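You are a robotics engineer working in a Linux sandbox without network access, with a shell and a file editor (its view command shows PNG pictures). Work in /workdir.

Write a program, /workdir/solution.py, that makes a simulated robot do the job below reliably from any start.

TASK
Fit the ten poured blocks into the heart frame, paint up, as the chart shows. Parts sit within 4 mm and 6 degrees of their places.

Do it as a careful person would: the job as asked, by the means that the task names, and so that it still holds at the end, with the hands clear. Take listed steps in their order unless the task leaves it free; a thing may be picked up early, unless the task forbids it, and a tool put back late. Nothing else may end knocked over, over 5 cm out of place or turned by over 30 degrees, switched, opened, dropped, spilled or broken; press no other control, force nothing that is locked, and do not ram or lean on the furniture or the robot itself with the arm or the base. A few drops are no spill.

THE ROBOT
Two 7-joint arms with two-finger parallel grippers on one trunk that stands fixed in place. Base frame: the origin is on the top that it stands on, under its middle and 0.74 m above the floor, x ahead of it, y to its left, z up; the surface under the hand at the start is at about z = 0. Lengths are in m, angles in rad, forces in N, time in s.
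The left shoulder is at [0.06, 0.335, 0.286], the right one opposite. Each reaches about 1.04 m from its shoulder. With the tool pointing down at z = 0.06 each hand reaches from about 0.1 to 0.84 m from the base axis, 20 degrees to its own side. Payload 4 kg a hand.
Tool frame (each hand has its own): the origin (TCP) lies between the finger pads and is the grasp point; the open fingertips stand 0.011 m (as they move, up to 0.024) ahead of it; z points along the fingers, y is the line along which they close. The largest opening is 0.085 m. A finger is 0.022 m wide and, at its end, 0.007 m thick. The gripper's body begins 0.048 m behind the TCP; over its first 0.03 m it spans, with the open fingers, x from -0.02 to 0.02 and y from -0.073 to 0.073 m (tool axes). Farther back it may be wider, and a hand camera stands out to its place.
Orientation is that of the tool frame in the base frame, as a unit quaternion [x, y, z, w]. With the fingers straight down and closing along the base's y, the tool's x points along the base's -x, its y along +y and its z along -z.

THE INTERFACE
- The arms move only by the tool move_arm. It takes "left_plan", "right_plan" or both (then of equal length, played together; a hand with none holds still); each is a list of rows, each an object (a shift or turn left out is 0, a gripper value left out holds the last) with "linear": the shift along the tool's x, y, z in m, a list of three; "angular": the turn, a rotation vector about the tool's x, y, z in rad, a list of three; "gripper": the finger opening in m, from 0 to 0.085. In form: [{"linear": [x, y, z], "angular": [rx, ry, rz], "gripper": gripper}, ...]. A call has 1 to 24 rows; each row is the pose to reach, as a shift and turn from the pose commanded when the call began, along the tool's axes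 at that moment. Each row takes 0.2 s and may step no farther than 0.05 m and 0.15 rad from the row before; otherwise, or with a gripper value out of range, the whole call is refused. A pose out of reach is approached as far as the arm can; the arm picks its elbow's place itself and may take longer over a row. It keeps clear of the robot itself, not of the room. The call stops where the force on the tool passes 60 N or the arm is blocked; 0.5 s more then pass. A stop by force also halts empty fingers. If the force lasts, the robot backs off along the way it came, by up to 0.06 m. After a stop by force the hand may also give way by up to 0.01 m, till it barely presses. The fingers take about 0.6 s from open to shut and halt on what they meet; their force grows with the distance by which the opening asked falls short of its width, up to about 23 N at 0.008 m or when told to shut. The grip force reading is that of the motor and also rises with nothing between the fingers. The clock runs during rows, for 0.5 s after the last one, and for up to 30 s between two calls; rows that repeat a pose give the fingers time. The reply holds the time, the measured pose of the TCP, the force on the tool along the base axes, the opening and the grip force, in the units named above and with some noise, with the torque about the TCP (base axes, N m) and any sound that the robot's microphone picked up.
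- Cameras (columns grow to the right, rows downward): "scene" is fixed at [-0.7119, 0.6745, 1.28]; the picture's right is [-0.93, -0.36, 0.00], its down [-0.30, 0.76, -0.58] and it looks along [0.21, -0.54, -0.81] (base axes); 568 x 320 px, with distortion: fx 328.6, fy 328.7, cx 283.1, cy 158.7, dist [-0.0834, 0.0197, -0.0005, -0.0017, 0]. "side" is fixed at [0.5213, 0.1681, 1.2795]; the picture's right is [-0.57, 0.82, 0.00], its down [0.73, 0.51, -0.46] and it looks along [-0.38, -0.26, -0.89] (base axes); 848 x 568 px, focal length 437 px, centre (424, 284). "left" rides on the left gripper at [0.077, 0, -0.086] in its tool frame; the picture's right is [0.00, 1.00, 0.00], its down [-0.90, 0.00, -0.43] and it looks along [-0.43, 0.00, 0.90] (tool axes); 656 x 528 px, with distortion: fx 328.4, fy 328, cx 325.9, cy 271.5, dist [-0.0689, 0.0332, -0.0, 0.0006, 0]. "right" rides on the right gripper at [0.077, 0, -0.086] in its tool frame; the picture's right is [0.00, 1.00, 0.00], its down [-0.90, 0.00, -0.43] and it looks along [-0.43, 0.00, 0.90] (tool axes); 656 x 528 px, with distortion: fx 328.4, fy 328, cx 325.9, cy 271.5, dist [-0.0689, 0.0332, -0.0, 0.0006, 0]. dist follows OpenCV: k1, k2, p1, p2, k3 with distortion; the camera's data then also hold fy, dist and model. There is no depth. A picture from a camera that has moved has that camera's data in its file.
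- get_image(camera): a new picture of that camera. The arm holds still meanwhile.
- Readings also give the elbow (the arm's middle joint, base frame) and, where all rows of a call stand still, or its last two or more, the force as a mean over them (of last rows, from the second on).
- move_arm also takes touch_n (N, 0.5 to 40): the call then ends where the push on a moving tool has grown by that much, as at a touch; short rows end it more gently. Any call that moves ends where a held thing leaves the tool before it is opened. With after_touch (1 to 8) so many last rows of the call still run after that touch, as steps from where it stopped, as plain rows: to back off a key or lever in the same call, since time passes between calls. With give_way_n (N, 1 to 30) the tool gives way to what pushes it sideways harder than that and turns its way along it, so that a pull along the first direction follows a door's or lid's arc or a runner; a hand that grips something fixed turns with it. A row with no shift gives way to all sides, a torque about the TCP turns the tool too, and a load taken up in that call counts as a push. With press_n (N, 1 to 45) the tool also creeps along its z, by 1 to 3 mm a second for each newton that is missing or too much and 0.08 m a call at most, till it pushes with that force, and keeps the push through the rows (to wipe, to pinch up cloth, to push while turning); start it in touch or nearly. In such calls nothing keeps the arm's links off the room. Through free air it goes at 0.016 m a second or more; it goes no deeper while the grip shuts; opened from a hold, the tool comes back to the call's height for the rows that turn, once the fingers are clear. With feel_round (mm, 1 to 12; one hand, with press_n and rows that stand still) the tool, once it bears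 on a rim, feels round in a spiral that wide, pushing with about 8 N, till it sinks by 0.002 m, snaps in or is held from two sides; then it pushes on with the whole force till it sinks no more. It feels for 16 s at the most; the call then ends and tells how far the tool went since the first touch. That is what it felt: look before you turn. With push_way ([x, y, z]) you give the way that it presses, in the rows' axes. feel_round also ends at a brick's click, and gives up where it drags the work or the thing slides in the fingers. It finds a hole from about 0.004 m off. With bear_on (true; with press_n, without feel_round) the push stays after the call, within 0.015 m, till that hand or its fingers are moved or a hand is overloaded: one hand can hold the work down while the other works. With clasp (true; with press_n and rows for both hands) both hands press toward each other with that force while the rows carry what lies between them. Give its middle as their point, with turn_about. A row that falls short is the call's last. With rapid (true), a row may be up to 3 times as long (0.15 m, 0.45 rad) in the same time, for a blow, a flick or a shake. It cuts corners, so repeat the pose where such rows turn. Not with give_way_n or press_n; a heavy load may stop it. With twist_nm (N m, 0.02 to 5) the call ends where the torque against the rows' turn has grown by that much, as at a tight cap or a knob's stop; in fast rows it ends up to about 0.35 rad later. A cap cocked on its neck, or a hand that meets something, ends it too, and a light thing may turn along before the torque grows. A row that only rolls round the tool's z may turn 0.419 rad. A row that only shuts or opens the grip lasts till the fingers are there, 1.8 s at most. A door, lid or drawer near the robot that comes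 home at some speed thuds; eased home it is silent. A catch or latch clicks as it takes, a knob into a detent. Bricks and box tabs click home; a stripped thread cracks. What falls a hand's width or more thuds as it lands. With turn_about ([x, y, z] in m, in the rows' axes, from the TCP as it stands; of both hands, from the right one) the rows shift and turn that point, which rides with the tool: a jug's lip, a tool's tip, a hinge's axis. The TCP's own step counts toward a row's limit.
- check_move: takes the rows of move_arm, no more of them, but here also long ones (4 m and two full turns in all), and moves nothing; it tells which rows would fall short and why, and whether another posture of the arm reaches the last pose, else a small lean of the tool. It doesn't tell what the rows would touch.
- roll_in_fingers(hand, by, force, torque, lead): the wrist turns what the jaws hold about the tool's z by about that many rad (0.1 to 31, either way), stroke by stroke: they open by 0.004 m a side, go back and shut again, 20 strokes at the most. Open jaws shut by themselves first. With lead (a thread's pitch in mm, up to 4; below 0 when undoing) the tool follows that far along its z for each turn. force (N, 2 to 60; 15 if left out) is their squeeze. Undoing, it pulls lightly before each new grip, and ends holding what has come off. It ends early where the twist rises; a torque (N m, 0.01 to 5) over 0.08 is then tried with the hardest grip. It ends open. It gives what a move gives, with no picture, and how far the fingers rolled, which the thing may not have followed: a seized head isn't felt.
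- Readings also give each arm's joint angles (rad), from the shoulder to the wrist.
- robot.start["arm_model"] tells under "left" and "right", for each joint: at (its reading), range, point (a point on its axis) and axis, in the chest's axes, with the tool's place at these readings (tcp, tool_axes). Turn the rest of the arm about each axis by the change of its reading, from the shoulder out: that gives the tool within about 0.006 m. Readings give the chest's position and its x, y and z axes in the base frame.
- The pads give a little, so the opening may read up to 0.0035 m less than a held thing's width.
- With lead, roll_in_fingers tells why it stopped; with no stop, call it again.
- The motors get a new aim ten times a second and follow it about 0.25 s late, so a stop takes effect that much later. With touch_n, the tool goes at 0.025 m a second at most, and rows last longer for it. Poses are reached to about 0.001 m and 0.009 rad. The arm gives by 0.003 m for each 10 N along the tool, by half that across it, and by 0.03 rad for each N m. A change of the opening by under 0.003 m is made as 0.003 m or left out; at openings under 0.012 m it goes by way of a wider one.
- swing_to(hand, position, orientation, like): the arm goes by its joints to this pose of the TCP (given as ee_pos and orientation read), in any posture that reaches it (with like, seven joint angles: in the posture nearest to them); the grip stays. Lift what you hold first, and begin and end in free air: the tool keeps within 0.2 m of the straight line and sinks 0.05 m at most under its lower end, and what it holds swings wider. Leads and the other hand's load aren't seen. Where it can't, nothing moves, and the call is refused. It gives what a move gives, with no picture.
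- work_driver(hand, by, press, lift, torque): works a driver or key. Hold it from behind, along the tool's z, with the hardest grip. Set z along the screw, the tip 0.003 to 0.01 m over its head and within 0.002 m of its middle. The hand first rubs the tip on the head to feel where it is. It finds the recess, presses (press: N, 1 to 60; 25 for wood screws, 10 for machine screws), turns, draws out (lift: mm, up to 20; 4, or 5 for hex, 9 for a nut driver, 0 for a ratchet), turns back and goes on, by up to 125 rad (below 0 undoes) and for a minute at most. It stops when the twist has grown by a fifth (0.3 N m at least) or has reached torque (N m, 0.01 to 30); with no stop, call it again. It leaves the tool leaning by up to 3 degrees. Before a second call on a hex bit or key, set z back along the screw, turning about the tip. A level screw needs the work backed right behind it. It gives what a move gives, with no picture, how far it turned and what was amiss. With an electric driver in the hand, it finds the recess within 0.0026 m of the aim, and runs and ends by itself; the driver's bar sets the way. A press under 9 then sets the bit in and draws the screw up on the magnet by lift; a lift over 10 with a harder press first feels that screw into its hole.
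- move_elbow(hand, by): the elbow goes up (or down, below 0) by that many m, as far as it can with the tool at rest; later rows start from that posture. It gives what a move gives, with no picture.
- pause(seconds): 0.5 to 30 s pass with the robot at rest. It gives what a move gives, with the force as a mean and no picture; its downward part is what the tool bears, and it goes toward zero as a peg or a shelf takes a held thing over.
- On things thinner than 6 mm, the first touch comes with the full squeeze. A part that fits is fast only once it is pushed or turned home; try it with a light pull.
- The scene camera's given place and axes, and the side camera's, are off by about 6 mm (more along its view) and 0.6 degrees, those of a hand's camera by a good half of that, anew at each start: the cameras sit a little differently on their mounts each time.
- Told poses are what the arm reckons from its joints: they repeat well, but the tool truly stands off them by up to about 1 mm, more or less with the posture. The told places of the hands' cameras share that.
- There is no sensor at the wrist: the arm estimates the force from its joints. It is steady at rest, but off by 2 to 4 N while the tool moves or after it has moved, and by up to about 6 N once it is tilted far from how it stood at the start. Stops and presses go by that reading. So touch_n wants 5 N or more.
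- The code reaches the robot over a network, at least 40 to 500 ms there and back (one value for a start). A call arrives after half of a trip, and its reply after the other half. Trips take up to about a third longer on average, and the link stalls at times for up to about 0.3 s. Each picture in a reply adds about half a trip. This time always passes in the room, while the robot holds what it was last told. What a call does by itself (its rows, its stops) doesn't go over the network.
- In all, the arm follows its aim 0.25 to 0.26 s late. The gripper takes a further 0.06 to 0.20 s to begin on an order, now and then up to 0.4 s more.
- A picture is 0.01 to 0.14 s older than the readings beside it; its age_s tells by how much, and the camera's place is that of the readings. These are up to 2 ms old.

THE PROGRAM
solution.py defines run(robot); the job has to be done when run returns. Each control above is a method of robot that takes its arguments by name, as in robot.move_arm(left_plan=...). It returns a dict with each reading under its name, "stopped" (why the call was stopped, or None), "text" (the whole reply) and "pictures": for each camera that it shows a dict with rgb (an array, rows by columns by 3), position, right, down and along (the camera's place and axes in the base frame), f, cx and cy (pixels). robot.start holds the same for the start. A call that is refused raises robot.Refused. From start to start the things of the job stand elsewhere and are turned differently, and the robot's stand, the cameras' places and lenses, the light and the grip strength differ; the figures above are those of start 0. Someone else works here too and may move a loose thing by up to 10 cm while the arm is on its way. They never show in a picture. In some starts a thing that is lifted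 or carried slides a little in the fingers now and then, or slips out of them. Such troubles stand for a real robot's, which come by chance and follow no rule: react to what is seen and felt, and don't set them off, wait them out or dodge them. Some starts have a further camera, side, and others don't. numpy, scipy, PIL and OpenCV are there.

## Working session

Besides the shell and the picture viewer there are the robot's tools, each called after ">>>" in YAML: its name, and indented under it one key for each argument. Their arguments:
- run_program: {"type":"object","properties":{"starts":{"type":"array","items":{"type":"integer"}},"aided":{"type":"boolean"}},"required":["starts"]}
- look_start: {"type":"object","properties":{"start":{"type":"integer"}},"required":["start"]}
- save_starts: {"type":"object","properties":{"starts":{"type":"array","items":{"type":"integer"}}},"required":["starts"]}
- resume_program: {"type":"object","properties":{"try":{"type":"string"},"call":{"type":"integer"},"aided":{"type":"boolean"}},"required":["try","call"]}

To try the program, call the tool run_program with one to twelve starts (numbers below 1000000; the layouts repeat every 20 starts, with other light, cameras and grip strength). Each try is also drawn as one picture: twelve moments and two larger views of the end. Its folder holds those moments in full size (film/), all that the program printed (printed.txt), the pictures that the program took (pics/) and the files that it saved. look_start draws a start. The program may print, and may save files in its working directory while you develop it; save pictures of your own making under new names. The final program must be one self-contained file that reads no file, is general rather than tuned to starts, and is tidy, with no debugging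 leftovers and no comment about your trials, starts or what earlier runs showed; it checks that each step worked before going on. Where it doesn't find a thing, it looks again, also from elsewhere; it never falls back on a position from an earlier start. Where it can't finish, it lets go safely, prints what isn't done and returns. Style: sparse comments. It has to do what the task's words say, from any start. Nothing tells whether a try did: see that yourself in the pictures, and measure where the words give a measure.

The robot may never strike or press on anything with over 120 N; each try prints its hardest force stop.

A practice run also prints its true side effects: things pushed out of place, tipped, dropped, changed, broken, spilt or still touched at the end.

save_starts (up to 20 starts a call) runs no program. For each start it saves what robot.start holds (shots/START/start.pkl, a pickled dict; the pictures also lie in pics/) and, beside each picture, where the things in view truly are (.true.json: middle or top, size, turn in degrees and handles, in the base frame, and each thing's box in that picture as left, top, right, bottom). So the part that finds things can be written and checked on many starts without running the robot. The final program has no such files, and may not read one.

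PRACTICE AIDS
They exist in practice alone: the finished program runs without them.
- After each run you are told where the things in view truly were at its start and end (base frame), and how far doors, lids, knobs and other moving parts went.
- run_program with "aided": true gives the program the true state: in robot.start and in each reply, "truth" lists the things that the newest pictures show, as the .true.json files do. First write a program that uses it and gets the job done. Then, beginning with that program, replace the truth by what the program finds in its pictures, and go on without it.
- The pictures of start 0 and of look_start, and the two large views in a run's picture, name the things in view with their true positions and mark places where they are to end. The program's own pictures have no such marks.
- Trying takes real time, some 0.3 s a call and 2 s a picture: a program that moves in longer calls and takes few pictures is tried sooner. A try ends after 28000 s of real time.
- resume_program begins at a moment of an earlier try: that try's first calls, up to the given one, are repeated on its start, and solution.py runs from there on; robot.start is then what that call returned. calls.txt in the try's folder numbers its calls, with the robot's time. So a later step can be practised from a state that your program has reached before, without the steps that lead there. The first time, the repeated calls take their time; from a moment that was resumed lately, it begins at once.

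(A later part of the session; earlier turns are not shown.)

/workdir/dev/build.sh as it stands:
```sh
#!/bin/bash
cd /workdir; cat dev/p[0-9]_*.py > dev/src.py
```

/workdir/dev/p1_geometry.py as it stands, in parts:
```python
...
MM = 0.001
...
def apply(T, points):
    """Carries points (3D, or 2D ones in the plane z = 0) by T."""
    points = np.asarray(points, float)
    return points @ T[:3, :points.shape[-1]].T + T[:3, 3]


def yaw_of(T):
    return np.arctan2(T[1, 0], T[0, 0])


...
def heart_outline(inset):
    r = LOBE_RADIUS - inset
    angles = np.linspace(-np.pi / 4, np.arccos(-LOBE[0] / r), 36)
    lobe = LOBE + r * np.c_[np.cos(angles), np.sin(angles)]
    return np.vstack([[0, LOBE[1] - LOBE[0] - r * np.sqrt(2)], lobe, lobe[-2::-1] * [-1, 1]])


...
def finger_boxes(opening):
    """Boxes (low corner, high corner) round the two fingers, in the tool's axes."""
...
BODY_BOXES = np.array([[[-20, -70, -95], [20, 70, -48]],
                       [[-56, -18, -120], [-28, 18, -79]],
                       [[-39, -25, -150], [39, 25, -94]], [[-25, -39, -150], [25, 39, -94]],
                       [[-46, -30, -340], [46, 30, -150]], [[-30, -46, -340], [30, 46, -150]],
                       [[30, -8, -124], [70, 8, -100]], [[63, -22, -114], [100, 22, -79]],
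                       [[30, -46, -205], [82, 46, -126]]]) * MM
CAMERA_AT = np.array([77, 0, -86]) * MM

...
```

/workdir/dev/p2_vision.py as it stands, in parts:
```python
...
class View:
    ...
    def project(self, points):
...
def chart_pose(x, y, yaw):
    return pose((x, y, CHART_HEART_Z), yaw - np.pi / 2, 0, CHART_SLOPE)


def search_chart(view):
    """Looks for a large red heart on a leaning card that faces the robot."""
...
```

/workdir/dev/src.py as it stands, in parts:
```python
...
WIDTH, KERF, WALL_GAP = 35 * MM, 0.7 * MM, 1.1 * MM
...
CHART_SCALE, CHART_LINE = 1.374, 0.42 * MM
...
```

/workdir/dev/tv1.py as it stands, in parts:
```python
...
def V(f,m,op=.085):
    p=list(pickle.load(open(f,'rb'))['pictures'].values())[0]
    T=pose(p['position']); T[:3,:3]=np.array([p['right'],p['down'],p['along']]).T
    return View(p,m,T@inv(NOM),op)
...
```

```bash
cd /workdir; cat dev/p2_vision.py; cat dev/tv1.py
```

```text
Fit = namedtuple("Fit", "pose score seen spread")


class View:
    """A hand camera's picture, with the camera's pose and the place of the fingers in it."""

    def __init__(self, picture, mount, tool, opening):
        self.rgb = np.asarray(picture["rgb"], np.float32)[..., :3]
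        u, _, vt = np.linalg.svd(np.array([picture["right"], picture["down"], picture["along"]]).T)
        self.told = pose(picture["position"])
        self.told[:3, :3] = u @ vt
        self.pose = self.told @ mount
        self.f = np.array([picture["f"], picture.get("fy", picture["f"])])
        self.middle = np.array([picture["cx"], picture["cy"]])
        self.dist = np.array(picture.get("dist", np.zeros(5)), float)
        self.tool = tool
        self.size = np.array(self.rgb.shape[1::-1])
        self.free = self._free_of_hand(opening)

    def _free_of_hand(self, opening):
        pixels = grid(np.arange(0, self.size[0], 4.0), np.arange(0, self.size[1], 4.0)) + 1.5
        eye = apply(inv(self.tool), self.pose[:3, 3])
        rays = self.rays(pixels) @ self.tool[:3, :3] + 1e-9
        hit = np.zeros(pixels.shape[:2], bool)
        for low, high in np.vstack([finger_boxes(opening), BODY_BOXES[:1]]):
            a, b = (low - 1.5 * MM - eye) / rays, (high + 1.5 * MM - eye) / rays
            hit |= np.minimum(a, b).max(-1) < np.maximum(a, b).min(-1)
        free = cv2.resize((~hit).astype(np.uint8), None, fx=4, fy=4, interpolation=cv2.INTER_NEAREST)
        free = free[:self.size[1], :self.size[0]].copy()
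        free[:2] = free[-2:] = free[:, :2] = free[:, -2:] = 0
        return free

    def rays(self, pixels):
        K = np.array([[self.f[0], 0, self.middle[0]], [0, self.f[1], self.middle[1]], [0, 0, 1]])
        flat = cv2.undistortPoints(np.asarray(pixels, float).reshape(-1, 1, 2), K, self.dist)[:, 0]
        return (at_z(flat, 1) @ self.pose[:3, :3].T).reshape(np.shape(pixels)[:-1] + (3,))

    def on_level(self, pixels, z):
        rays = self.rays(pixels)
        return self.pose[:3, 3] + rays * (z - self.pose[2, 3]) / np.minimum(rays[..., 2:], -1e-3)

    def project(self, points):
        q = apply(inv(self.pose), points)
        x, y = np.clip(np.moveaxis(q[..., :2] / np.maximum(q[..., 2:], 1e-4), -1, 0), -2, 2)
        k1, k2, p1, p2, k3 = self.dist
        r2 = x * x + y * y
        rim = np.minimum(r2, 2.2)
        gain = 1 + rim * (k1 + rim * (k2 + rim * k3))
        bent = np.stack([x * gain + 2 * p1 * x * y + p2 * (r2 + 2 * x * x),
                         y * gain + 2 * p2 * x * y + p1 * (r2 + 2 * y * y)], -1)
        return (bent * self.f + self.middle).astype(np.float32)

    def sample(self, pixels, image=None):
        image = self.rgb if image is None else image
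        return cv2.remap(image, pixels[..., 0], pixels[..., 1], cv2.INTER_LINEAR)

    def pixel_size(self, T):
        return max(apply(inv(self.pose), T[:3, 3])[2], 0.05) / self.f[0]

    def hide(self, mask, solids, margin=2):
        """The mask without the silhouettes of these sets of points."""
        mask = mask.copy()
        for points in solids:
            if apply(inv(self.pose), points)[:, 2].max() > 0.02:
                hull = cv2.convexHull(np.round(self.project(points)).astype(np.int32))
                cv2.fillConvexPoly(mask, hull, 0)
                cv2.polylines(mask, [hull], True, 0, margin)
        return mask

    def redness(self):
        r, g, b = np.moveaxis(cv2.GaussianBlur(self.rgb, (0, 0), 0.8), -1, 0)
        return np.clip(((r - g) - 1.5 * np.maximum(g - b, 0)) / (r + 15) * 4 - 0.8, 0, 1)


def plane_motion(view, T, points):
    """How points of the plane T seem to move in it (n x 2 x 6) when T moves by a small twist."""
    x, y = points.T
    eye = apply(inv(T), view.pose[:3, 3])
    o, i = np.zeros(len(x)), np.ones(len(x))
    motion = np.stack([np.c_[i, o, o, o, o, -y], np.c_[o, i, o, o, o, x]], 1)
    return motion + ((points - eye[:2]) / eye[2])[:, :, None] * np.c_[o, o, i, y, -x, o][:, None]


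def step_toward(T, prior, sigma, J, misfit, weight):
    """One Gauss-Newton step; gives the new pose and its standard deviations."""
    H = (J.T * weight) @ J + np.diag(1 / sigma ** 2)
    step = np.linalg.solve(H, (J.T * weight) @ misfit - to_twist(inv(prior) @ T) / sigma ** 2)
    return T @ from_twist(step), step, np.sqrt(np.diag(inv(H)))


def fit_edges(view, prior, sigma, points, normals, mask, reaches, contrast):
    """Fits a flat outline to the first edges met from its pale side, to which the normals point."""
    T, spread = prior, sigma
    pixel = view.pixel_size(T)
    ahead = normals[:, ::-1] * [1, -1]
    for reach in reaches:
        reach = max(reach, 2 * pixel)
        s = np.arange(reach + 2 * pixel, -reach - 2 * pixel, -pixel / 2)
        lines = points[:, None] + normals[:, None] * s[:, None]
        profile = sum(view.sample(view.project(apply(T, lines + ahead[:, None] * k * pixel))) for k in (-1.5, 0, 1.5))
        profile = cv2.GaussianBlur(profile, (7, 1), 1.0)
        rate = norm(np.gradient(profile, axis=1), axis=2) * 2 / (norm(profile[:, :3].mean(1), axis=1)[:, None] + 30)
        peaks = (rate[:, 3:-3] > contrast) & (rate[:, 3:-3] >= rate[:, 2:-4]) & (rate[:, 3:-3] > rate[:, 4:-2])
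        k, n = peaks.argmax(1) + 3, np.arange(len(points))
        before, top, after = rate[n, k - 1], rate[n, k], rate[n, k + 1]
        offset = s[k] - pixel / 4 * (before - after) / np.minimum(before - 2 * top + after, -1e-9)
        seen = view.sample(view.project(apply(T, lines[:, [0, len(s) // 2 - 2]])), mask).min(1) > 0
        found = seen & peaks.any(1)
        if found.sum() < 20:
            return Fit(prior, 0.0, seen.mean(), sigma)
        J = np.einsum("ni,nij->nj", normals[found], plane_motion(view, T, points[found]))
        misfit = offset[found]
        for scale in (reach / 2, reach / 4, reach / 6):
            weight = 1 / (1 + (misfit / max(scale, pixel / 3)) ** 2) ** 2 / pixel ** 2
            T, step, spread = step_toward(T, prior, sigma, J, misfit, weight)
            misfit = misfit - J @ step
    return Fit(T, (np.abs(misfit) < 0.8 * pixel).sum() / seen.sum(), seen.mean(), spread)


def soften(image, mask, sigma):
    """Gaussian blur within a mask."""
    blurred = cv2.GaussianBlur(np.dstack([image * mask[..., None], mask]), (0, 0), sigma, borderType=cv2.BORDER_CONSTANT)
    return blurred[..., :-1] / (blurred[..., -1:] + 1e-6)


def fit_paint(view, block, prior, sigma, mask, start=None):
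    """Fits a block's top to the picture by its paint; the score is their band-passed correlation."""
    T, score, seen, spread = prior if start is None else start, 0.0, 0.0, sigma
    pixel = view.pixel_size(T)
    stages = [(0, 2.0, 6), (0, 1.0, 4)] + [(1, 1.2, 4)] * int(pixel < 0.8 * MM)
    for level, smooth, rounds in stages:
        cell, points = Block.CELLS[level], block.grids[level]
        inner = block.depths[level] > 1.2 * MM + pixel
        for _ in range(rounds):
            pixels = view.project(apply(T, points))
            used = inner & (view.sample(pixels, mask) > 0)
            seen = used.sum() / inner.sum()
            if seen < 0.25 or apply(inv(T), view.pose[:3, 3])[2] < 0.02:
                return Fit(prior, 0.0, seen, sigma)
            m = used.astype(np.float32)
            wanted = soften(block.paint[level], m, np.hypot(smooth, pixel / cell))
            got = soften(view.sample(pixels), m, np.hypot(smooth, 0.5 * MM / cell))
            both = np.dstack([wanted, got])
            wanted, got = np.split(both - soften(both, m, 4 * smooth), 2, 2)
            sums = soften(np.dstack([(wanted * wanted).sum(2), (got * got).sum(2)]), m, 5 * MM / cell)
            mean = sums[used].mean(0) + 1e-3
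            gain = np.sqrt((sums[..., 1] + 0.2 * mean[1]) / (sums[..., 0] + 0.2 * mean[0]))
            got = got / gain[..., None]
            score = (wanted * got)[used].sum() / (norm(wanted[used]) * norm(got[used]) + 1e-6)
            slope = np.stack(np.gradient((wanted + got) / 2, cell, axis=(1, 0)), -1)[used]
            misfit = (wanted - got)[used]
            size = norm(misfit, axis=1)
            noise = np.sqrt((size ** 2).mean()) + 0.5
            weight = np.repeat(1 / (1 + (size / (2 * noise)) ** 2), 3) / (noise * 4 * smooth) ** 2
            J = (slope @ plane_motion(view, T, points[used])).reshape(-1, 6)
            T, step, spread = step_toward(T, prior, sigma, J, misfit.ravel(), weight)
            if np.abs(step * [1, 1, 1, 0.04, 0.04, 0.04]).max() < 0.06 * cell * smooth:
                break
        if score < 0.4:
            break
    return Fit(T, float(score), seen, spread)


class PaintSearch:
    """Finds blocks round a spot by trying each one's paint at all turns and shifts."""
    CELL, HALF, SHIFT, TURNS = 2 * MM, 29, 12, 48

    def __init__(self, blocks):
        span = np.arange(-self.HALF, self.HALF + 1) * self.CELL
        self.yaws = np.arange(self.TURNS) * 2 * np.pi / self.TURNS
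        self.masks, self.paints = {}, {}
        for block in blocks:
            cells = np.array([apply(pose(yaw=-yaw), grid(span, span))[..., :2] for yaw in self.yaws])
            cells = ((cells - block.grids[0][0, 0]) / Block.CELLS[0]).astype(np.float32).reshape(self.TURNS, -1, 2)
            inner = (block.depths[0] > 1.5 * MM).astype(np.float32)
            mask = (cv2.remap(inner, cells, None, cv2.INTER_LINEAR) > 0.9).astype(np.float32)
            paint = cv2.remap(soften(block.paint[0], inner, 2.0), cells, None, cv2.INTER_LINEAR) * mask[..., None]
            paint -= mask[..., None] * paint.sum(1, keepdims=True) / mask.sum(1)[:, None, None]
            paint = np.moveaxis(paint, 2, 1).reshape(self.TURNS, -1)
            self.masks[block], self.paints[block] = mask, paint / norm(paint, axis=1, keepdims=True)

    def guesses(self, view, spot, blocks, count=2):
        """The best (score, block, pose) of each block whose top is level with the spot."""
        span = np.arange(-2 * (self.HALF + self.SHIFT), 2 * (self.HALF + self.SHIFT) + 2) * self.CELL / 2
        patch = view.sample(view.project(apply(pose(spot), grid(span, span))))
        patch = cv2.GaussianBlur(patch, (0, 0), 1.6)[::2, ::2]
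        side, shifts = 2 * self.HALF + 1, 2 * self.SHIFT + 1
        windows = sliding_window_view(patch, (side, side), (0, 1)).reshape(shifts ** 2, 3, -1)
        squares = (windows ** 2).sum(1)
        found = []
        for block in blocks:
            mask = self.masks[block]
            sums = (windows.reshape(-1, side ** 2) @ mask.T).reshape(shifts ** 2, 3, -1)
            energy = squares @ mask.T - (sums ** 2).sum(1) / mask.sum(1) + 100 * mask.sum(1)
            match = windows.reshape(shifts ** 2, -1) @ self.paints[block].T / np.sqrt(energy)
            for _ in range(count):
                at, turn = np.unravel_index(match.argmax(), match.shape)
                shift = (np.array([at % shifts, at // shifts]) - self.SHIFT) * self.CELL
                found.append((match[at, turn], block, pose(spot + np.r_[shift, 0], self.yaws[turn])))
                match[:, np.abs(wrap(self.yaws - self.yaws[turn])) < 0.5] = -1
        return found


def frame_edges():
    heart, outward = along(OPENING, 4 * MM, 4 * MM)
    border, inward = along(FRAME_OUTLINE, 4 * MM, 12 * MM)
    return np.vstack([heart, border]), np.vstack([outward, -inward])


def fit_frame(view, prior, mask, reaches=(5 * MM, 2.5 * MM, 1 * MM, 0.8 * MM), loose=1.0):
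    sigma = np.array([0.01, 0.01, 0.7 * MM * loose, 0.003 * loose, 0.003 * loose, 0.1])
    return fit_edges(view, levelled(prior, FRAME_TOP), sigma, *frame_edges(), mask, reaches, 0.03)


def search_frame(view, loose=1.0):
    """Looks for a pale, colourless plate with a coloured heart in it."""
    cell = 4 * MM
    xs, ys = np.arange(-0.05, 0.75, cell), np.arange(-0.7, 0.7, cell)
    pixels = view.project(apply(pose((0, 0, FRAME_TOP)), grid(xs, ys)))
    rgb = view.sample(pixels, cv2.GaussianBlur(view.rgb, (0, 0), 1.0))
    seen = view.sample(pixels, view.free) > 0
    if seen.sum() < 2000:
        return None
    warmth = (rgb[..., 0] - rgb[..., 2]) / (rgb.sum(2) + 20)
    table = np.median(warmth[seen])
    pale = (np.clip((table - warmth) / 0.04, -1, 1) * seen * (rgb.sum(2) > 120)).astype(np.float32)
    span = np.arange(-38, 39) * cell
    heart, plate = outside(OPENING, grid(span, span)) < 0, outside(FRAME_OUTLINE, grid(span, span))
    shape = np.where(heart, -1.0, np.where(plate < 0, 1.0, -0.7 * (plate < 0.02))).astype(np.float32)
    guesses = []
    for degrees in range(0, 360, 4):
        turned = cv2.warpAffine(shape, cv2.getRotationMatrix2D((38, 38), -degrees, 1), shape.shape)
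        _, best, _, (i, j) = cv2.minMaxLoc(cv2.matchTemplate(pale, turned, cv2.TM_CCORR))
        guesses.append((best, pose((xs[i + 38], ys[j + 38], FRAME_TOP), np.radians(degrees))))
    guesses.sort(key=lambda guess: -guess[0])
    fits = [fit_frame(view, T, view.free, (9 * MM, 6 * MM, 3 * MM, 1.5 * MM, 1 * MM), loose) for _, T in guesses[:4]]
    best = max(fits, key=lambda fit: fit.score)
    return best if best.score > 0.5 and best.seen > 0.6 else None


def chart_pose(x, y, yaw):
    return pose((x, y, CHART_HEART_Z), yaw - np.pi / 2, 0, CHART_SLOPE)


def search_chart(view):
    """Looks for a large red heart on a leaning card that faces the robot."""
    red = cv2.GaussianBlur(view.redness(), (0, 0), 2) - 0.3
    red[view.free == 0] = 0
    cells = grid(*[np.arange(-0.12, 0.121, 0.012)] * 2).reshape(-1, 2)
    distance = outside(heart_outline(WALL_GAP), cells)
    near = (distance > -0.03) & (distance < 0.02)
    cells, sign = cells[near] * CHART_SCALE, np.where(distance[near] < 0, 1.0, -1.5)

    def best_of(xs, ys, yaws):
        places = at_z(grid(xs, ys).reshape(-1, 2), 0)
        scores = np.array([view.sample(view.project(places[:, None] + apply(chart_pose(0, 0, yaw), cells)), red) @ sign
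                           for yaw in yaws])
        turn, at = np.unravel_index(scores.argmax(), scores.shape)
        return places[at, 0], places[at, 1], yaws[turn], scores.max()

    x, y, yaw, _ = best_of(np.arange(0.3, 0.9, 0.012), np.arange(-0.55, 0.55, 0.012), np.linspace(-0.3, 0.3, 3))
    fine = np.linspace(-1, 1, 21)
    x, y, yaw, score = best_of(x + 0.02 * fine, y + 0.02 * fine, yaw + 0.3 * fine)
    return chart_pose(x, y, yaw) if score > 0.3 * np.abs(sign).sum() * 0.4 else None


def fit_chart(view, prior, blocks):
    """Fits first the drawn heart's outline, then all its cuts."""
    sigma = np.array([0.02, 0.02, 0.02, 0.1, 0.1, 0.1])
    points, normals = along(heart_outline(WALL_GAP + CHART_LINE), 2 * MM, 3 * MM)
    rough = fit_edges(view, prior, sigma, points * CHART_SCALE, normals, view.free,
                      np.array([12, 9, 6, 3, 1.5]) * MM, 0.08)
    drawn = [(b.home[:2, 3], *along(b.outline, 2 * MM, 3 * MM)) for b in blocks]
    points = np.vstack([(home + p - n * CHART_LINE) * CHART_SCALE for home, p, n in drawn])
    normals = np.vstack([n for _, _, n in drawn])
    return rough._replace(pose=fit_edges(view, rough.pose, sigma, points, normals, view.free, [0.8 * MM] * 2, 0.08).pose)


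def read_paint(view, chart, blocks):
    for block in blocks:
        block.paint = [view.sample(view.project(apply(chart, (points + block.home[:2, 3]) * CHART_SCALE)))
                       for points in block.grids]
import sys,glob,pickle,json,time; sys.path.insert(0,'dev')
from src import *
np.set_printoptions(linewidth=200,suppress=True,precision=2)
NOM=pose(CAMERA_AT,np.pi/2,0,np.radians(-25.5))
def V(f,m,op=.085):
    p=list(pickle.load(open(f,'rb'))['pictures'].values())[0]
    T=pose(p['position']); T[:3,:3]=np.array([p['right'],p['down'],p['along']]).T
    return View(p,m,T@inv(NOM),op)
m=from_twist(np.load('dev/m0.npy'))
B=[Block(*p) for p in PIECES]
TR=json.load(open('shots/0/pics/000_side.true.json'))['things']; ident={1:0,10:1,4:2,3:3,2:4,9:5,8:6,7:7,6:8,5:9}
def truepose(t,b):
    T=pose(t['centre'][:2]+[t['foot_top_z'][1]],np.radians(t['yaw'])); return T@pose(np.r_[-(b.outline.min(0)+b.outline.max(0))/2,0])
if __name__=='__main__':
    for b in B: print(b.name,np.ptp(b.outline,axis=0)*1000,b.home[:2,3]*1000)
    v0=V('runs/003_start0/shot_000_chart.pkl',np.eye(4))
    t=time.time(); c=search_chart(v0); print(c,time.time()-t)
    t=time.time(); f=search_frame(v0,5); print(f,time.time()-t)
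    for k in (3,2,1):
        v=V(f'runs/003_start0/shot_00{k}_chart.pkl',m); f=fit_chart(v,c,B); print(f.score,f.seen,to_twist(inv(c)@f.pose)*1000,f.spread*1000)
    read_paint(v,f.pose,B)
    cv2.imwrite('v/a.png',np.hstack([v.rgb*(.5+.5*v.free[...,None]),np.dstack([v0.redness()*255]*3)])[::-1,::-1,::-1].astype(np.uint8))
    for f in sorted(glob.glob('runs/005_start0/shot_*_b*.pkl')):
        k=int(f.split('_b')[-1][:-4]); b=B[ident[k]]; v=V(f,m); T=truepose(TR[k],b); t=time.time()
        a=fit_paint(v,b,T,np.array([.005,.005,.0004,.003,.003,.1]),v.free); t=time.time()-t
        l=fit_paint(v,b,T,np.array([.005,.005,.01,.2,.2,.1]),v.free,a.pose)
        print(f[-11:-4],ident[k],round(a.score,3),round(a.seen,2),to_twist(inv(T)@a.pose)[[0,1,5]]*1000,round(l.score,3),to_twist(inv(T)@l.pose)*1000,l.spread[2:5]*1000,round(t,2))
```

```bash
cd /workdir; cat dev/base.py; cat solution.py; ls runs runs/* | head -80
```

```text
import pickle, time
import numpy as np
from scipy.spatial.transform import Rotation as Rot
DOWN = np.diag([-1.0, 1.0, -1.0])
def rz(a): return Rot.from_euler('z', a).as_matrix()
def ry(a): return Rot.from_euler('y', a).as_matrix()
CAM = np.array([0.077, 0, -0.086])
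class R:
    def __init__(s, robot):
        s.r = robot; s.st = dict(robot.start); s.n = 0
    def pose(s, h):
        return np.array(s.st[h+'_ee_pos']), Rot.from_quat(s.st[h+'_orientation']).as_matrix()
    def go(s, h, p, M, grip=None, step=0.04, **kw):
        p0, M0 = s.pose(h)
        d = M0.T @ (np.array(p) - p0); w = Rot.from_matrix(M0.T @ M).as_rotvec()
        n = int(max(1, np.ceil(np.linalg.norm(d)/step), np.ceil(np.linalg.norm(w)/0.14)))
        rows = [dict(linear=list(map(float, d*k/n)), angular=list(map(float, w*k/n))) for k in range(1, n+1)]
        if grip is not None:
            for r in rows: r['gripper'] = grip
        t0=time.time()
        out = s.r.move_arm(**{h+'_plan': rows[:24]}, **kw)
        s.st.update(out)
        p1, M1 = s.pose(h)
        print('go', h, np.round(p,4), 'n', n, 'err', np.round((p1-p)*1000,2), np.round(Rot.from_matrix(M1@M.T).as_rotvec()*1000,1), 't', out['t'], 'F', out[h+'_ft_force'], 'w', out[h+'_grip_width'], 'q', out[h+'_joint angles'], out['stopped'], list(out.get('pictures',{})), round(time.time()-t0,1))
        if n > 24 and not out['stopped']: return s.go(h, p, M, grip, step, **kw)
        return out
    def snap(s, h, tag):
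        t0=time.time()
        out = s.r.get_image(camera=h)
        s.st.update(out)
        pickle.dump(out, open(f'shot_{s.n:03d}_{tag}.pkl', 'wb')); s.n += 1
        print('snap', tag, round(time.time()-t0,1))
        return out
    def view(s, h, at, dist, yaw, tilt):
        # tilt 0: tool down; tilt 0.445: camera looks straight down
        M = rz(yaw) @ ry(tilt) @ DOWN
        along = M @ np.array([-0.431, 0, 0.902]); down = M @ np.array([-0.902, 0, -0.431])
        ray = along - 0.25*down; ray /= np.linalg.norm(ray)
        c = np.array(at) - ray*dist
        return s.go(h, c - M @ CAM, M)
class Kin:
    def __init__(s, start, h):
        m = start['arm_model'][h]
        s.o = np.array(start['chest position']); s.at = np.array(m['at']); s.pt = np.array(m['point']) + s.o; s.ax = np.array(m['axis'])
        s.ax /= np.linalg.norm(s.ax, axis=1)[:, None]
        s.tcp = np.array(m['tcp']) + s.o; s.M = np.array(m['tool_axes']).T; s.rng = np.array(m['range'])
    def fk(s, q):
        Rm = np.eye(3); t = np.zeros(3); P = []; A = []
        for i in range(7):
            P.append(Rm @ s.pt[i] + t); A.append(Rm @ s.ax[i])
            r = Rot.from_rotvec(s.ax[i] * (q[i] - s.at[i])).as_matrix()
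            t = t + Rm @ (s.pt[i] - r @ s.pt[i]); Rm = Rm @ r
        return Rm @ s.tcp + t, Rm @ s.M, np.array(P), np.array(A)
    def ik(s, p, M, q0, q3=0.0):
        q = np.array(q0, float); q[2] = q3; fr = [0, 1, 3, 4, 5, 6]
        for _ in range(100):
            t, Rm, P, A = s.fk(q)
            e = np.r_[p - t, Rot.from_matrix(M @ Rm.T).as_rotvec() * 0.3]
            J = np.r_[np.cross(A, t - P).T, A.T * 0.3][:, fr]
            d = J.T @ np.linalg.solve(J @ J.T + 1e-4 * np.eye(6), e)
            q[fr] += d * min(1, 0.4 / np.abs(d).max())
            if np.abs(e).max() < 1e-4: break
        return q, np.abs(e).max()
import pickle, time
import numpy as np
from scipy.spatial.transform import Rotation as Rot
DOWN = np.diag([-1.0, 1.0, -1.0])
def rz(a): return Rot.from_euler('z', a).as_matrix()
def ry(a): return Rot.from_euler('y', a).as_matrix()
CAM = np.array([0.077, 0, -0.086])
class R:
    def __init__(s, robot):
        s.r = robot; s.st = dict(robot.start); s.n = 0
    def pose(s, h):
        return np.array(s.st[h+'_ee_pos']), Rot.from_quat(s.st[h+'_orientation']).as_matrix()
    def go(s, h, p, M, grip=None, step=0.04, **kw):
        p0, M0 = s.pose(h)
        d = M0.T @ (np.array(p) - p0); w = Rot.from_matrix(M0.T @ M).as_rotvec()
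        n = int(max(1, np.ceil(np.linalg.norm(d)/step), np.ceil(np.linalg.norm(w)/0.14)))
        rows = [dict(linear=list(map(float, d*k/n)), angular=list(map(float, w*k/n))) for k in range(1, n+1)]
        if grip is not None:
            for r in rows: r['gripper'] = grip
        t0=time.time()
        out = s.r.move_arm(**{h+'_plan': rows[:24]}, **kw)
        s.st.update(out)
        p1, M1 = s.pose(h)
        print('go', h, np.round(p,4), 'n', n, 'err', np.round((p1-p)*1000,2), np.round(Rot.from_matrix(M1@M.T).as_rotvec()*1000,1), 't', out['t'], 'F', out[h+'_ft_force'], 'w', out[h+'_grip_width'], 'q', out[h+'_joint angles'], out['stopped'], list(out.get('pictures',{})), round(time.time()-t0,1))
        if n > 24 and not out['stopped']: return s.go(h, p, M, grip, step, **kw)
        return out
    def snap(s, h, tag):
        t0=time.time()
        out = s.r.get_image(camera=h)
        s.st.update(out)
        pickle.dump(out, open(f'shot_{s.n:03d}_{tag}.pkl', 'wb')); s.n += 1
        print('snap', tag, round(time.time()-t0,1))
        return out
    def view(s, h, at, dist, yaw, tilt):
        # tilt 0: tool down; tilt 0.445: camera looks straight down
        M = rz(yaw) @ ry(tilt) @ DOWN
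        along = M @ np.array([-0.431, 0, 0.902]); down = M @ np.array([-0.902, 0, -0.431])
        ray = along - 0.25*down; ray /= np.linalg.norm(ray)
        c = np.array(at) - ray*dist
        return s.go(h, c - M @ CAM, M)
class Kin:
    def __init__(s, start, h):
        m = start['arm_model'][h]
        s.o = np.array(start['chest position']); s.at = np.array(m['at']); s.pt = np.array(m['point']) + s.o; s.ax = np.array(m['axis'])
        s.ax /= np.linalg.norm(s.ax, axis=1)[:, None]
        s.tcp = np.array(m['tcp']) + s.o; s.M = np.array(m['tool_axes']).T; s.rng = np.array(m['range'])
    def fk(s, q):
        Rm = np.eye(3); t = np.zeros(3); P = []; A = []
        for i in range(7):
            P.append(Rm @ s.pt[i] + t); A.append(Rm @ s.ax[i])
            r = Rot.from_rotvec(s.ax[i] * (q[i] - s.at[i])).as_matrix()
            t = t + Rm @ (s.pt[i] - r @ s.pt[i]); Rm = Rm @ r
        return Rm @ s.tcp + t, Rm @ s.M, np.array(P), np.array(A)
    def ik(s, p, M, q0, q3=0.0):
        q = np.array(q0, float); q[2] = q3; fr = [0, 1, 3, 4, 5, 6]
        for _ in range(100):
            t, Rm, P, A = s.fk(q)
            e = np.r_[p - t, Rot.from_matrix(M @ Rm.T).as_rotvec() * 0.3]
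            J = np.r_[np.cross(A, t - P).T, A.T * 0.3][:, fr]
            d = J.T @ np.linalg.solve(J @ J.T + 1e-4 * np.eye(6), e)
            q[fr] += d * min(1, 0.4 / np.abs(d).max())
            if np.abs(e).max() < 1e-4: break
        return q, np.abs(e).max()
def turn_to(r, h, p, yaw, cur):
    # vertical tool, the long way round if need be
    p0, _ = r.pose(h)
    n = int(np.ceil(abs(yaw - cur) / 2.5)) or 1
    for k in range(1, n + 1):
        r.go(h, p0 + (np.array(p) - p0) * k / n, rz(cur + (yaw - cur) * k / n) @ DOWN)
def run(robot):
    r = R(robot)
    T = robot.start['truth']
    r.go('left', [0.40, 0.35, 0.30], rz(0.8) @ DOWN)
    r.go('right', [0.37, -0.21, 0.25], rz(-0.5) @ DOWN)
    F = np.array([0.368, -0.21, 0.029])
    for yaw, tilt in ((-0.5, 0.2), (-1.3, 0.0), (-2.1, 0.3), (-2.9, 0.0), (-3.7, 0.3), (-4.5, 0.1), (-5.2, -0.2), (-4.0, -0.1), (-2.5, 0.1), (-1.57, -0.2), (-0.5, -0.3)):
        r.view('right', F, 0.24, yaw, tilt); r.snap('right', 'frame')
    r.view('right', F + [0.06, 0.03, 0], 0.14, -0.5, -0.1); r.snap('right', 'wall')
    r.view('right', F + [0.0, -0.07, 0], 0.14, -1.57, -0.3); r.snap('right', 'wall')
    r.view('right', F + [0.0, -0.07, 0], 0.15, -1.57, 0.4); r.snap('right', 'wall')
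    r.go('right', [0.37, -0.3, 0.2], rz(-1.0) @ DOWN)
    for i in (1, 3, 9):
        c = np.array(T[i]['centre']); c[2] = T[i]['size'][2]
        r.view('right', c, 0.15, -1.2, 0.35); r.snap('right', f'b{i}')
        r.view('right', c, 0.15, -2.8, 0.0); r.snap('right', f'b{i}')
        r.view('right', c, 0.15, -4.3, 0.2); r.snap('right', f'b{i}')
        r.view('right', c, 0.15, -2.8, 0.35); r.snap('right', f'b{i}')
        if i == 9:
            r.view('right', c, 0.16, -1.57, -0.6); r.snap('right', f'side{i}')
    c = np.array(T[5]['centre']); c[2] = 0.042
    r.view('right', c, 0.16, -2.0, 0.0); r.snap('right', 'b5')
    r.view('right', c, 0.16, -3.3, -0.1); r.snap('right', 'b5')
    r.view('right', c, 0.16, -4.5, -0.2); r.snap('right', 'b5')
    r.go('right', [0.37, -0.45, 0.25], rz(-2.5) @ DOWN)
    r.go('right', [0.35, -0.1, 0.25], rz(-1.5) @ DOWN)
    for i in (4, 8, 6, 2, 10):
        c = np.array(T[i]['centre']); c[2] = T[i]['size'][2]
        if i == 2: r.go('left', [0.35, 0.6, 0.35], rz(1.3) @ DOWN)
        if i == 10:
            r.go('right', [0.4, 0.1, 0.25], rz(-0.5) @ DOWN)
            r.view('right', c, 0.16, -0.3, 0.1); r.snap('right', f'b{i}')
            r.view('right', c, 0.16, -1.4, 0.2); r.snap('right', f'b{i}')
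            continue
        r.view('right', c, 0.16, -0.2, 0.2); r.snap('right', f'b{i}')
        r.view('right', c, 0.16, -1.6, 0.1); r.snap('right', f'b{i}')
        if i != 8: r.view('right', c, 0.16, -3.0, 0.3); r.snap('right', f'b{i}')
        r.view('right', c, 0.2, -1.6, 0.1)
    r.go('right', [0.35, -0.1, 0.25], rz(-1.5) @ DOWN)
    c = np.array(T[7]['centre']); c[2] = 0.031
    r.view('right', c, 0.16, -2.2, -0.1); r.snap('right', 'b7')
    r.view('right', c, 0.16, -3.1, -0.2); r.snap('right', 'b7')
    r.go('right', [0.33, -0.1, 0.2], rz(-3.14) @ ry(-0.6) @ DOWN); r.snap('right', 'mast')
    r.go('right', [0.35, -0.2, 0.25], rz(-3.14) @ DOWN)
    r.go('left', [0.40, 0.15, 0.22], rz(1.57) @ ry(-0.9) @ DOWN)
    r.go('left', [0.40, 0.2, 0.25], rz(1.57) @ DOWN)
    r.go('left', [0.40, 0.2, 0.25], rz(3.14) @ DOWN)
    r.go('left', [0.40, 0.2, 0.25], rz(4.71) @ DOWN)
    r.go('left', [0.37, 0.03, 0.30], rz(4.71) @ ry(-0.9) @ DOWN); r.snap('left', 'hand')
    r.go('right', [0.35, -0.2, 0.25], rz(-4.71) @ DOWN); r.snap('left', 'hand')
    pickle.dump(r.st, open('st.pkl', 'wb'))
runs:
002_start14
003_start0
004_start0
005_start0

runs/002_start14:
pics

runs/003_start0:
calls.txt
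film
film.png
pics
printed.txt
shot_000_chart.pkl
shot_001_chart.pkl
shot_002_chart.pkl
shot_003_chart.pkl
shot_004_frame.pkl
shot_005_frame.pkl
shot_006_frame.pkl
shot_007_frame.pkl
shot_008_frame.pkl
solution.py

runs/004_start0:
calls.txt
film
film.png
pics
printed.txt
solution.py

runs/005_start0:
calls.txt
film
film.png
pics
printed.txt
shot_000_frame.pkl
shot_001_frame.pkl
shot_002_frame.pkl
shot_003_frame.pkl
shot_004_frame.pkl
shot_005_frame.pkl
shot_006_frame.pkl
shot_007_frame.pkl
shot_008_frame.pkl
shot_009_frame.pkl
shot_010_frame.pkl
shot_011_wall.pkl
shot_012_wall.pkl
shot_013_wall.pkl
shot_014_b1.pkl
shot_015_b1.pkl
shot_016_b1.pkl
shot_017_b1.pkl
shot_018_b3.pkl
shot_019_b3.pkl
shot_020_b3.pkl
shot_021_b3.pkl
shot_022_b9.pkl
shot_023_b9.pkl
shot_024_b9.pkl
shot_025_b9.pkl
shot_026_side9.pkl
shot_027_b5.pkl
shot_028_b5.pkl
shot_029_b5.pkl
shot_030_b4.pkl
shot_031_b4.pkl
shot_032_b4.pkl
shot_033_b8.pkl
shot_034_b8.pkl
shot_035_b6.pkl
shot_036_b6.pkl
shot_037_b6.pkl
shot_038_b2.pkl
shot_039_b2.pkl
```

View /workdir/v/a.png

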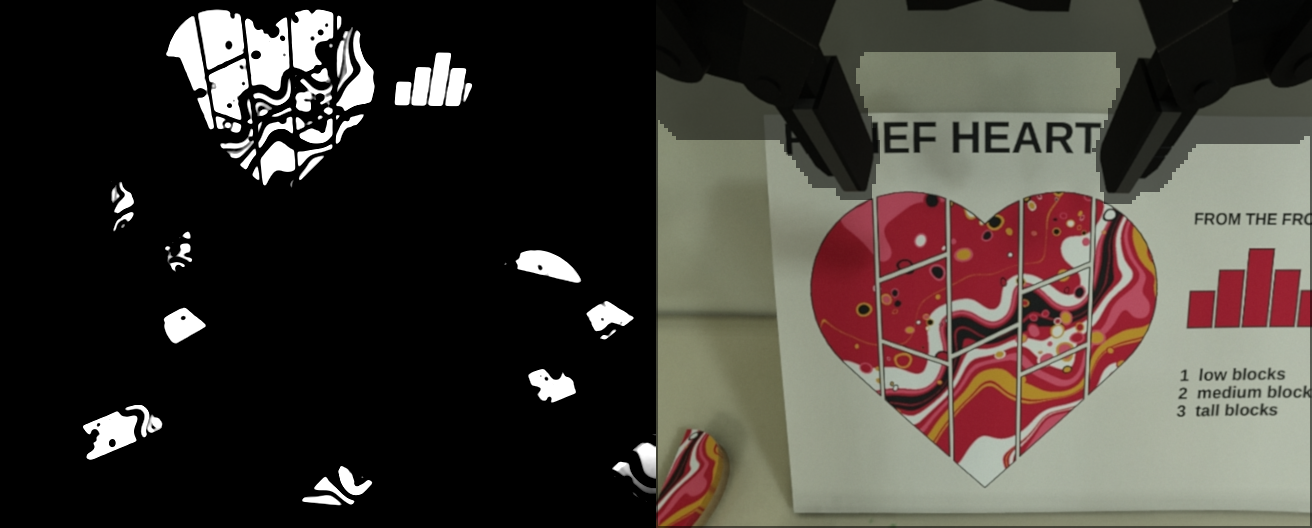

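View /workdir/start0/pics/000_side.png

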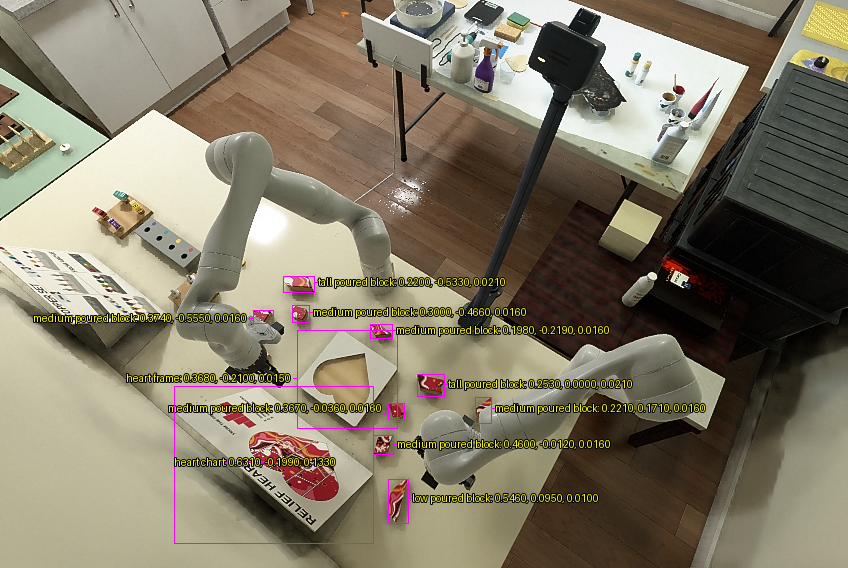

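```bash
cd /workdir; cat > dev/t.py <<'E'
import sys; sys.path.insert(0,'dev')
from tv1 import *
v0=V('runs/003_start0/shot_000_chart.pkl',np.eye(4))
im=(v0.rgb*(.5+.5*v0.free[...,None])).astype(np.uint8).copy()
for c,col in ((search_chart(v0),(0,255,0)),(chart_pose(.598,-.139,0),(0,0,255))):
    print(c[:3,3],yaw_of(c)+np.pi/2)
    px=v0.project(apply(c,heart_outline(WALL_GAP)*CHART_SCALE))
    cv2.polylines(im,[px.astype(np.int32)],True,col,1)
cv2.imwrite('v/a.png',cv2.resize(im[::-1,::-1,::-1],None,fx=1.5,fy=1.5))
E
dev/build.sh; python3 dev/t.py
```

```text
[ 0.61 -0.13  0.13] -0.54
[ 0.6  -0.14  0.13] 0.0
```

View /workdir/v/a.png

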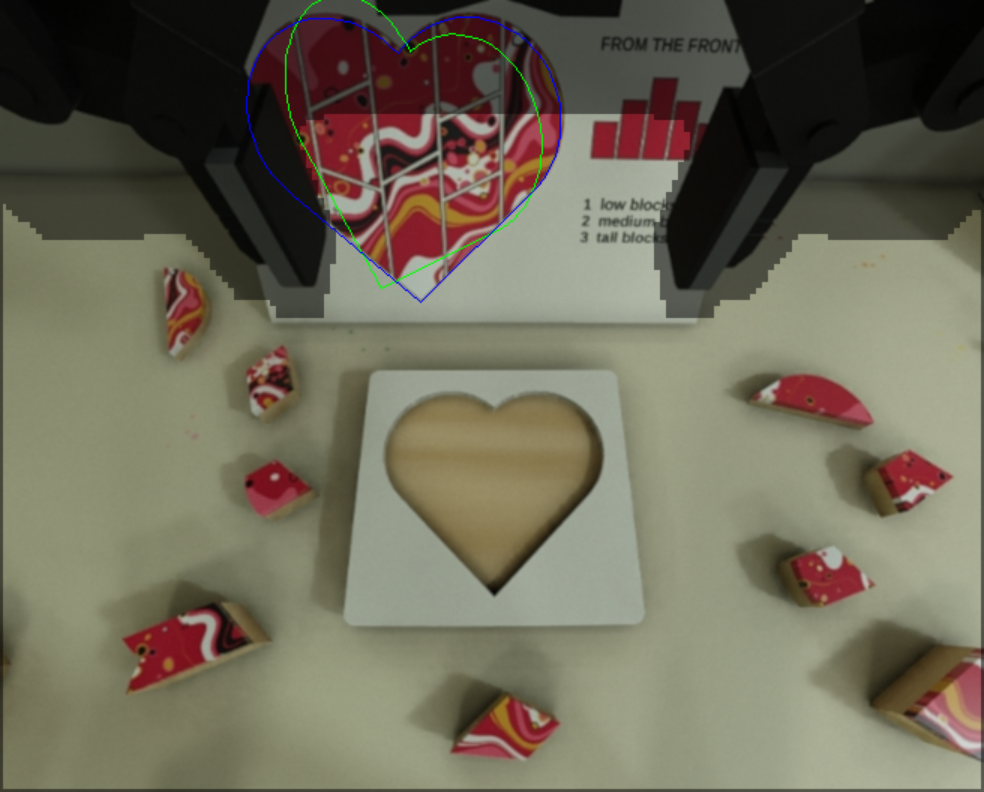

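```bash
cd /workdir; python3 - <<'E'
import re
s=open('dev/p2_vision.py').read()
s=s.replace("for low, high in np.vstack([finger_boxes(opening), BODY_BOXES[:1]]):","for low, high in [*finger_boxes(opening), PALM_BOX]:")
open('dev/p2_vision.py','w').write(s)
s=open('dev/p1_geometry.py').read()
s=s.replace("CAMERA_AT =","PALM_BOX = np.array([[-20, -70, -95], [20, 70, -70]]) * MM\nCAMERA_AT =")
open('dev/p1_geometry.py','w').write(s)
E
dev/build.sh; python3 dev/t.py; sed -i 's/c=search_chart(v0); print/c=search_chart(v0); c=chart_pose(.605,-.13,.03); print/' dev/tv1.py; cp v/a.png v/b.png; python3 dev/tv1.py
```

```text
[ 0.6  -0.14  0.13] -0.030000000000000027
[ 0.6  -0.14  0.13] 0.0
left low block [ 34.98 105.4 ] [-71.4   29.05]
right low block [ 34.98 105.4 ] [71.4  29.05]
upper left medium block [35.   44.28] [-35.7   63.71]
middle left medium block [35.   56.53] [-35.7   20.63]
lower left medium block [35.  67.8] [-35.7  -17.97]
upper right medium block [35.   50.38] [35.7  61.16]
middle right medium block [35.   57.66] [35.7 16.5]
lower right medium block [35.   65.63] [ 35.7 -21.1]
upper tall block [35.   80.07] [ 0.   45.73]
lower tall block [35.   95.03] [  0.   -33.86]
[[ 0.03  0.47 -0.88  0.6 ]
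 [-1.    0.01 -0.03 -0.13]
 [-0.    0.88  0.47  0.13]
 [ 0.    0.    0.    1.  ]] 0.26345300674438477
Fit(pose=array([[ 0.  ,  1.  ,  0.01,  0.37],
       [-1.  ,  0.  , -0.  , -0.21],
       [-0.  , -0.01,  1.  ,  0.03],
       [ 0.  ,  0.  ,  0.  ,  1.  ]]), score=np.float64(0.9748427672955975), seen=np.float64(1.0), spread=array([0.  , 0.  , 0.  , 0.  , 0.01, 0.  ])) 0.13929247856140137
0.9846743295019157 1.0 [ 11.38  -3.78   7.59 -33.49 -18.46  -9.21] [0.14 0.11 0.28 2.8  3.22 1.75]
0.9780701754385965 0.8735632183908046 [  8.91  -4.36   5.92 -33.76 -18.61  -9.32] [0.16 0.12 0.08 2.19 2.15 1.19]
0.9763779527559056 0.9731800766283525 [  8.53  -3.53   6.4  -30.01 -17.09 -10.49] [0.22 0.12 0.13 2.95 3.76 1.57]
_014_b1 0 0.99 1.0 [ 1.48 -0.22 -4.62] 0.991 [ 1.47 -0.2   0.91 -0.79 10.52 -4.5 ] [ 0.26  5.89 12.19] 0.03
_015_b1 0 0.989 1.0 [ 1.22 -0.02 -1.94] 0.989 [ 1.19 -0.04  0.59  4.89  3.95 -0.68] [ 0.23  5.19 17.3 ] 0.02
_016_b1 0 0.993 1.0 [ 1.33  0.11 -2.79] 0.993 [ 1.32  0.12  0.58  2.13 10.79 -2.48] [ 0.2   5.56 15.77] 0.02
_017_b1 0 0.98 1.0 [ 1.3  -0.15 -4.6 ] 0.98 [ 1.3  -0.09  1.26 14.51 -1.92 -4.14] [ 0.36  8.   15.33] 0.04
_018_b3 3 0.997 1.0 [ 0.47 -0.83 -2.15] 0.997 [ 0.46 -0.82  0.35 17.19 -0.64 -1.56] [ 0.2   9.92 17.13] 0.01
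_019_b3 3 0.994 1.0 [ 0.39 -0.31 -1.8 ] 0.994 [  0.41  -0.31  -0.09  -0.91 -17.47  -1.67] [ 0.33  7.04 15.95] 0.01
_020_b3 3 0.998 1.0 [ 0.42 -0.42 -1.58] 0.998 [  0.42  -0.42  -0.15   2.48 -10.52  -1.38] [ 0.2   7.91 18.54] 0.01
_021_b3 3 0.997 1.0 [ 0.15 -0.3  -1.73] 0.997 [ 0.15 -0.31  0.17 16.02  3.7  -2.47] [ 0.15 11.27 12.05] 0.01
_022_b9 5 0.993 1.0 [-1.22  0.45 -2.95] 0.993 [-1.22  0.44  0.49 -7.62  0.35 -3.36] [ 0.2  16.26 13.48] 0.02
_023_b9 5 0.99 1.0 [-1.23  0.72 -2.5 ] 0.99 [-1.23  0.72  0.13  2.29  3.52 -2.97] [ 0.37  8.13 17.15] 0.02
_024_b9 5 0.997 1.0 [-1.4   0.6  -2.56] 0.997 [-1.39  0.59  0.53  0.61 -1.97 -2.76] [0.14 6.46 8.29] 0.02
_025_b9 5 0.997 1.0 [-1.37  0.6  -3.76] 0.997 [-1.35  0.58  0.42  2.26 -5.16 -4.11] [0.15 6.75 8.55] 0.02
_027_b5 9 0.997 1.0 [-1.01  0.67  1.24] 0.998 [ -1.05   0.67   0.37  -1.67 -29.16   1.14] [0.06 5.12 4.05] 0.02
_028_b5 9 0.997 1.0 [-1.13  0.62 -0.95] 0.997 [ -1.19   0.63   0.06  11.7  -14.83  -2.63] [0.17 3.69 2.2 ] 0.03
_029_b5 9 0.998 1.0 [-0.81  0.74  0.51] 0.998 [-0.78  0.79 -0.42 13.2  -0.84  0.91] [0.1  1.44 2.82] 0.02
_030_b4 2 0.995 1.0 [-1.26  1.5  -1.48] 0.995 [-1.26  1.5   0.19  0.41  3.14 -1.49] [ 0.3  32.36 34.86] 0.01
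_031_b4 2 0.996 1.0 [-1.02  1.39 -1.27] 0.996 [ -1.02   1.39   0.03 -15.64  -0.41  -1.13] [ 0.33 27.31 21.99] 0.01
_032_b4 2 0.997 1.0 [-0.94  1.01 -0.27] 0.997 [-0.95  1.01  0.23  0.09 -4.96  0.05] [ 0.29 23.69 25.61] 0.01
_033_b8 6 0.998 1.0 [0.96 0.85 7.25] 0.998 [ 0.96  0.85  0.34 -1.73  1.83  7.27] [ 0.12 11.95 14.83] 0.02
_034_b8 6 0.998 1.0 [0.97 0.51 8.39] 0.998 [  0.97   0.51   0.34  -4.1  -13.58   8.24] [0.11 8.91 9.99] 0.01
_035_b6 8 0.998 1.0 [-1.19  0.63  9.21] 0.998 [-1.18  0.62  0.02  6.45 15.59  9.31] [0.08 4.53 8.1 ] 0.02
_036_b6 8 0.998 1.0 [-1.09  0.79 10.71] 0.998 [-1.09  0.79 -0.54 -5.67 12.24 10.63] [0.12 4.42 6.83] 0.02
_037_b6 8 0.998 1.0 [-0.94  0.45 10.67] 0.998 [-0.91  0.46  0.11  3.12 32.95 10.38] [0.08 3.93 5.81] 0.02
_038_b2 4 0.998 1.0 [ 0.34 -1.05  8.09] 0.998 [ 0.35 -1.05  0.37 12.34 12.83  9.03] [ 0.15 12.92 16.23] 0.01
_039_b2 4 0.998 1.0 [ 0.26 -0.89  9.57] 0.998 [ 0.26 -0.9   0.37  1.47 15.3   9.81] [0.14 8.67 9.17] 0.01
_040_b2 4 0.998 1.0 [ 0.29 -0.62 10.15] 0.998 [ 0.29 -0.62  0.2   1.33 -4.01  9.84] [ 0.22 12.82 16.61] 0.01
041_b10 1 0.999 1.0 [-0.54 -0.99 -0.29] 0.999 [-0.53 -0.99  0.66 -0.64 16.69 -0.32] [0.08 2.4  6.07] 0.03
042_b10 1 0.998 1.0 [-0.66 -0.65  0.76] 0.998 [-0.66 -0.65  0.53 -0.84 24.72  0.69] [ 0.1   3.05 10.18] 0.02
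_043_b7 7 0.998 1.0 [ 0.57 -1.36 -1.87] 0.998 [ 0.5  -1.37  0.35 -4.27  3.98 -2.91] [0.2  6.08 6.41] 0.02
_044_b7 7 0.998 1.0 [ 0.7  -1.27 -0.65] 0.998 [ 0.69 -1.27  0.25 -5.54  6.76 -3.41] [0.22 4.52 7.49] 0.02
```

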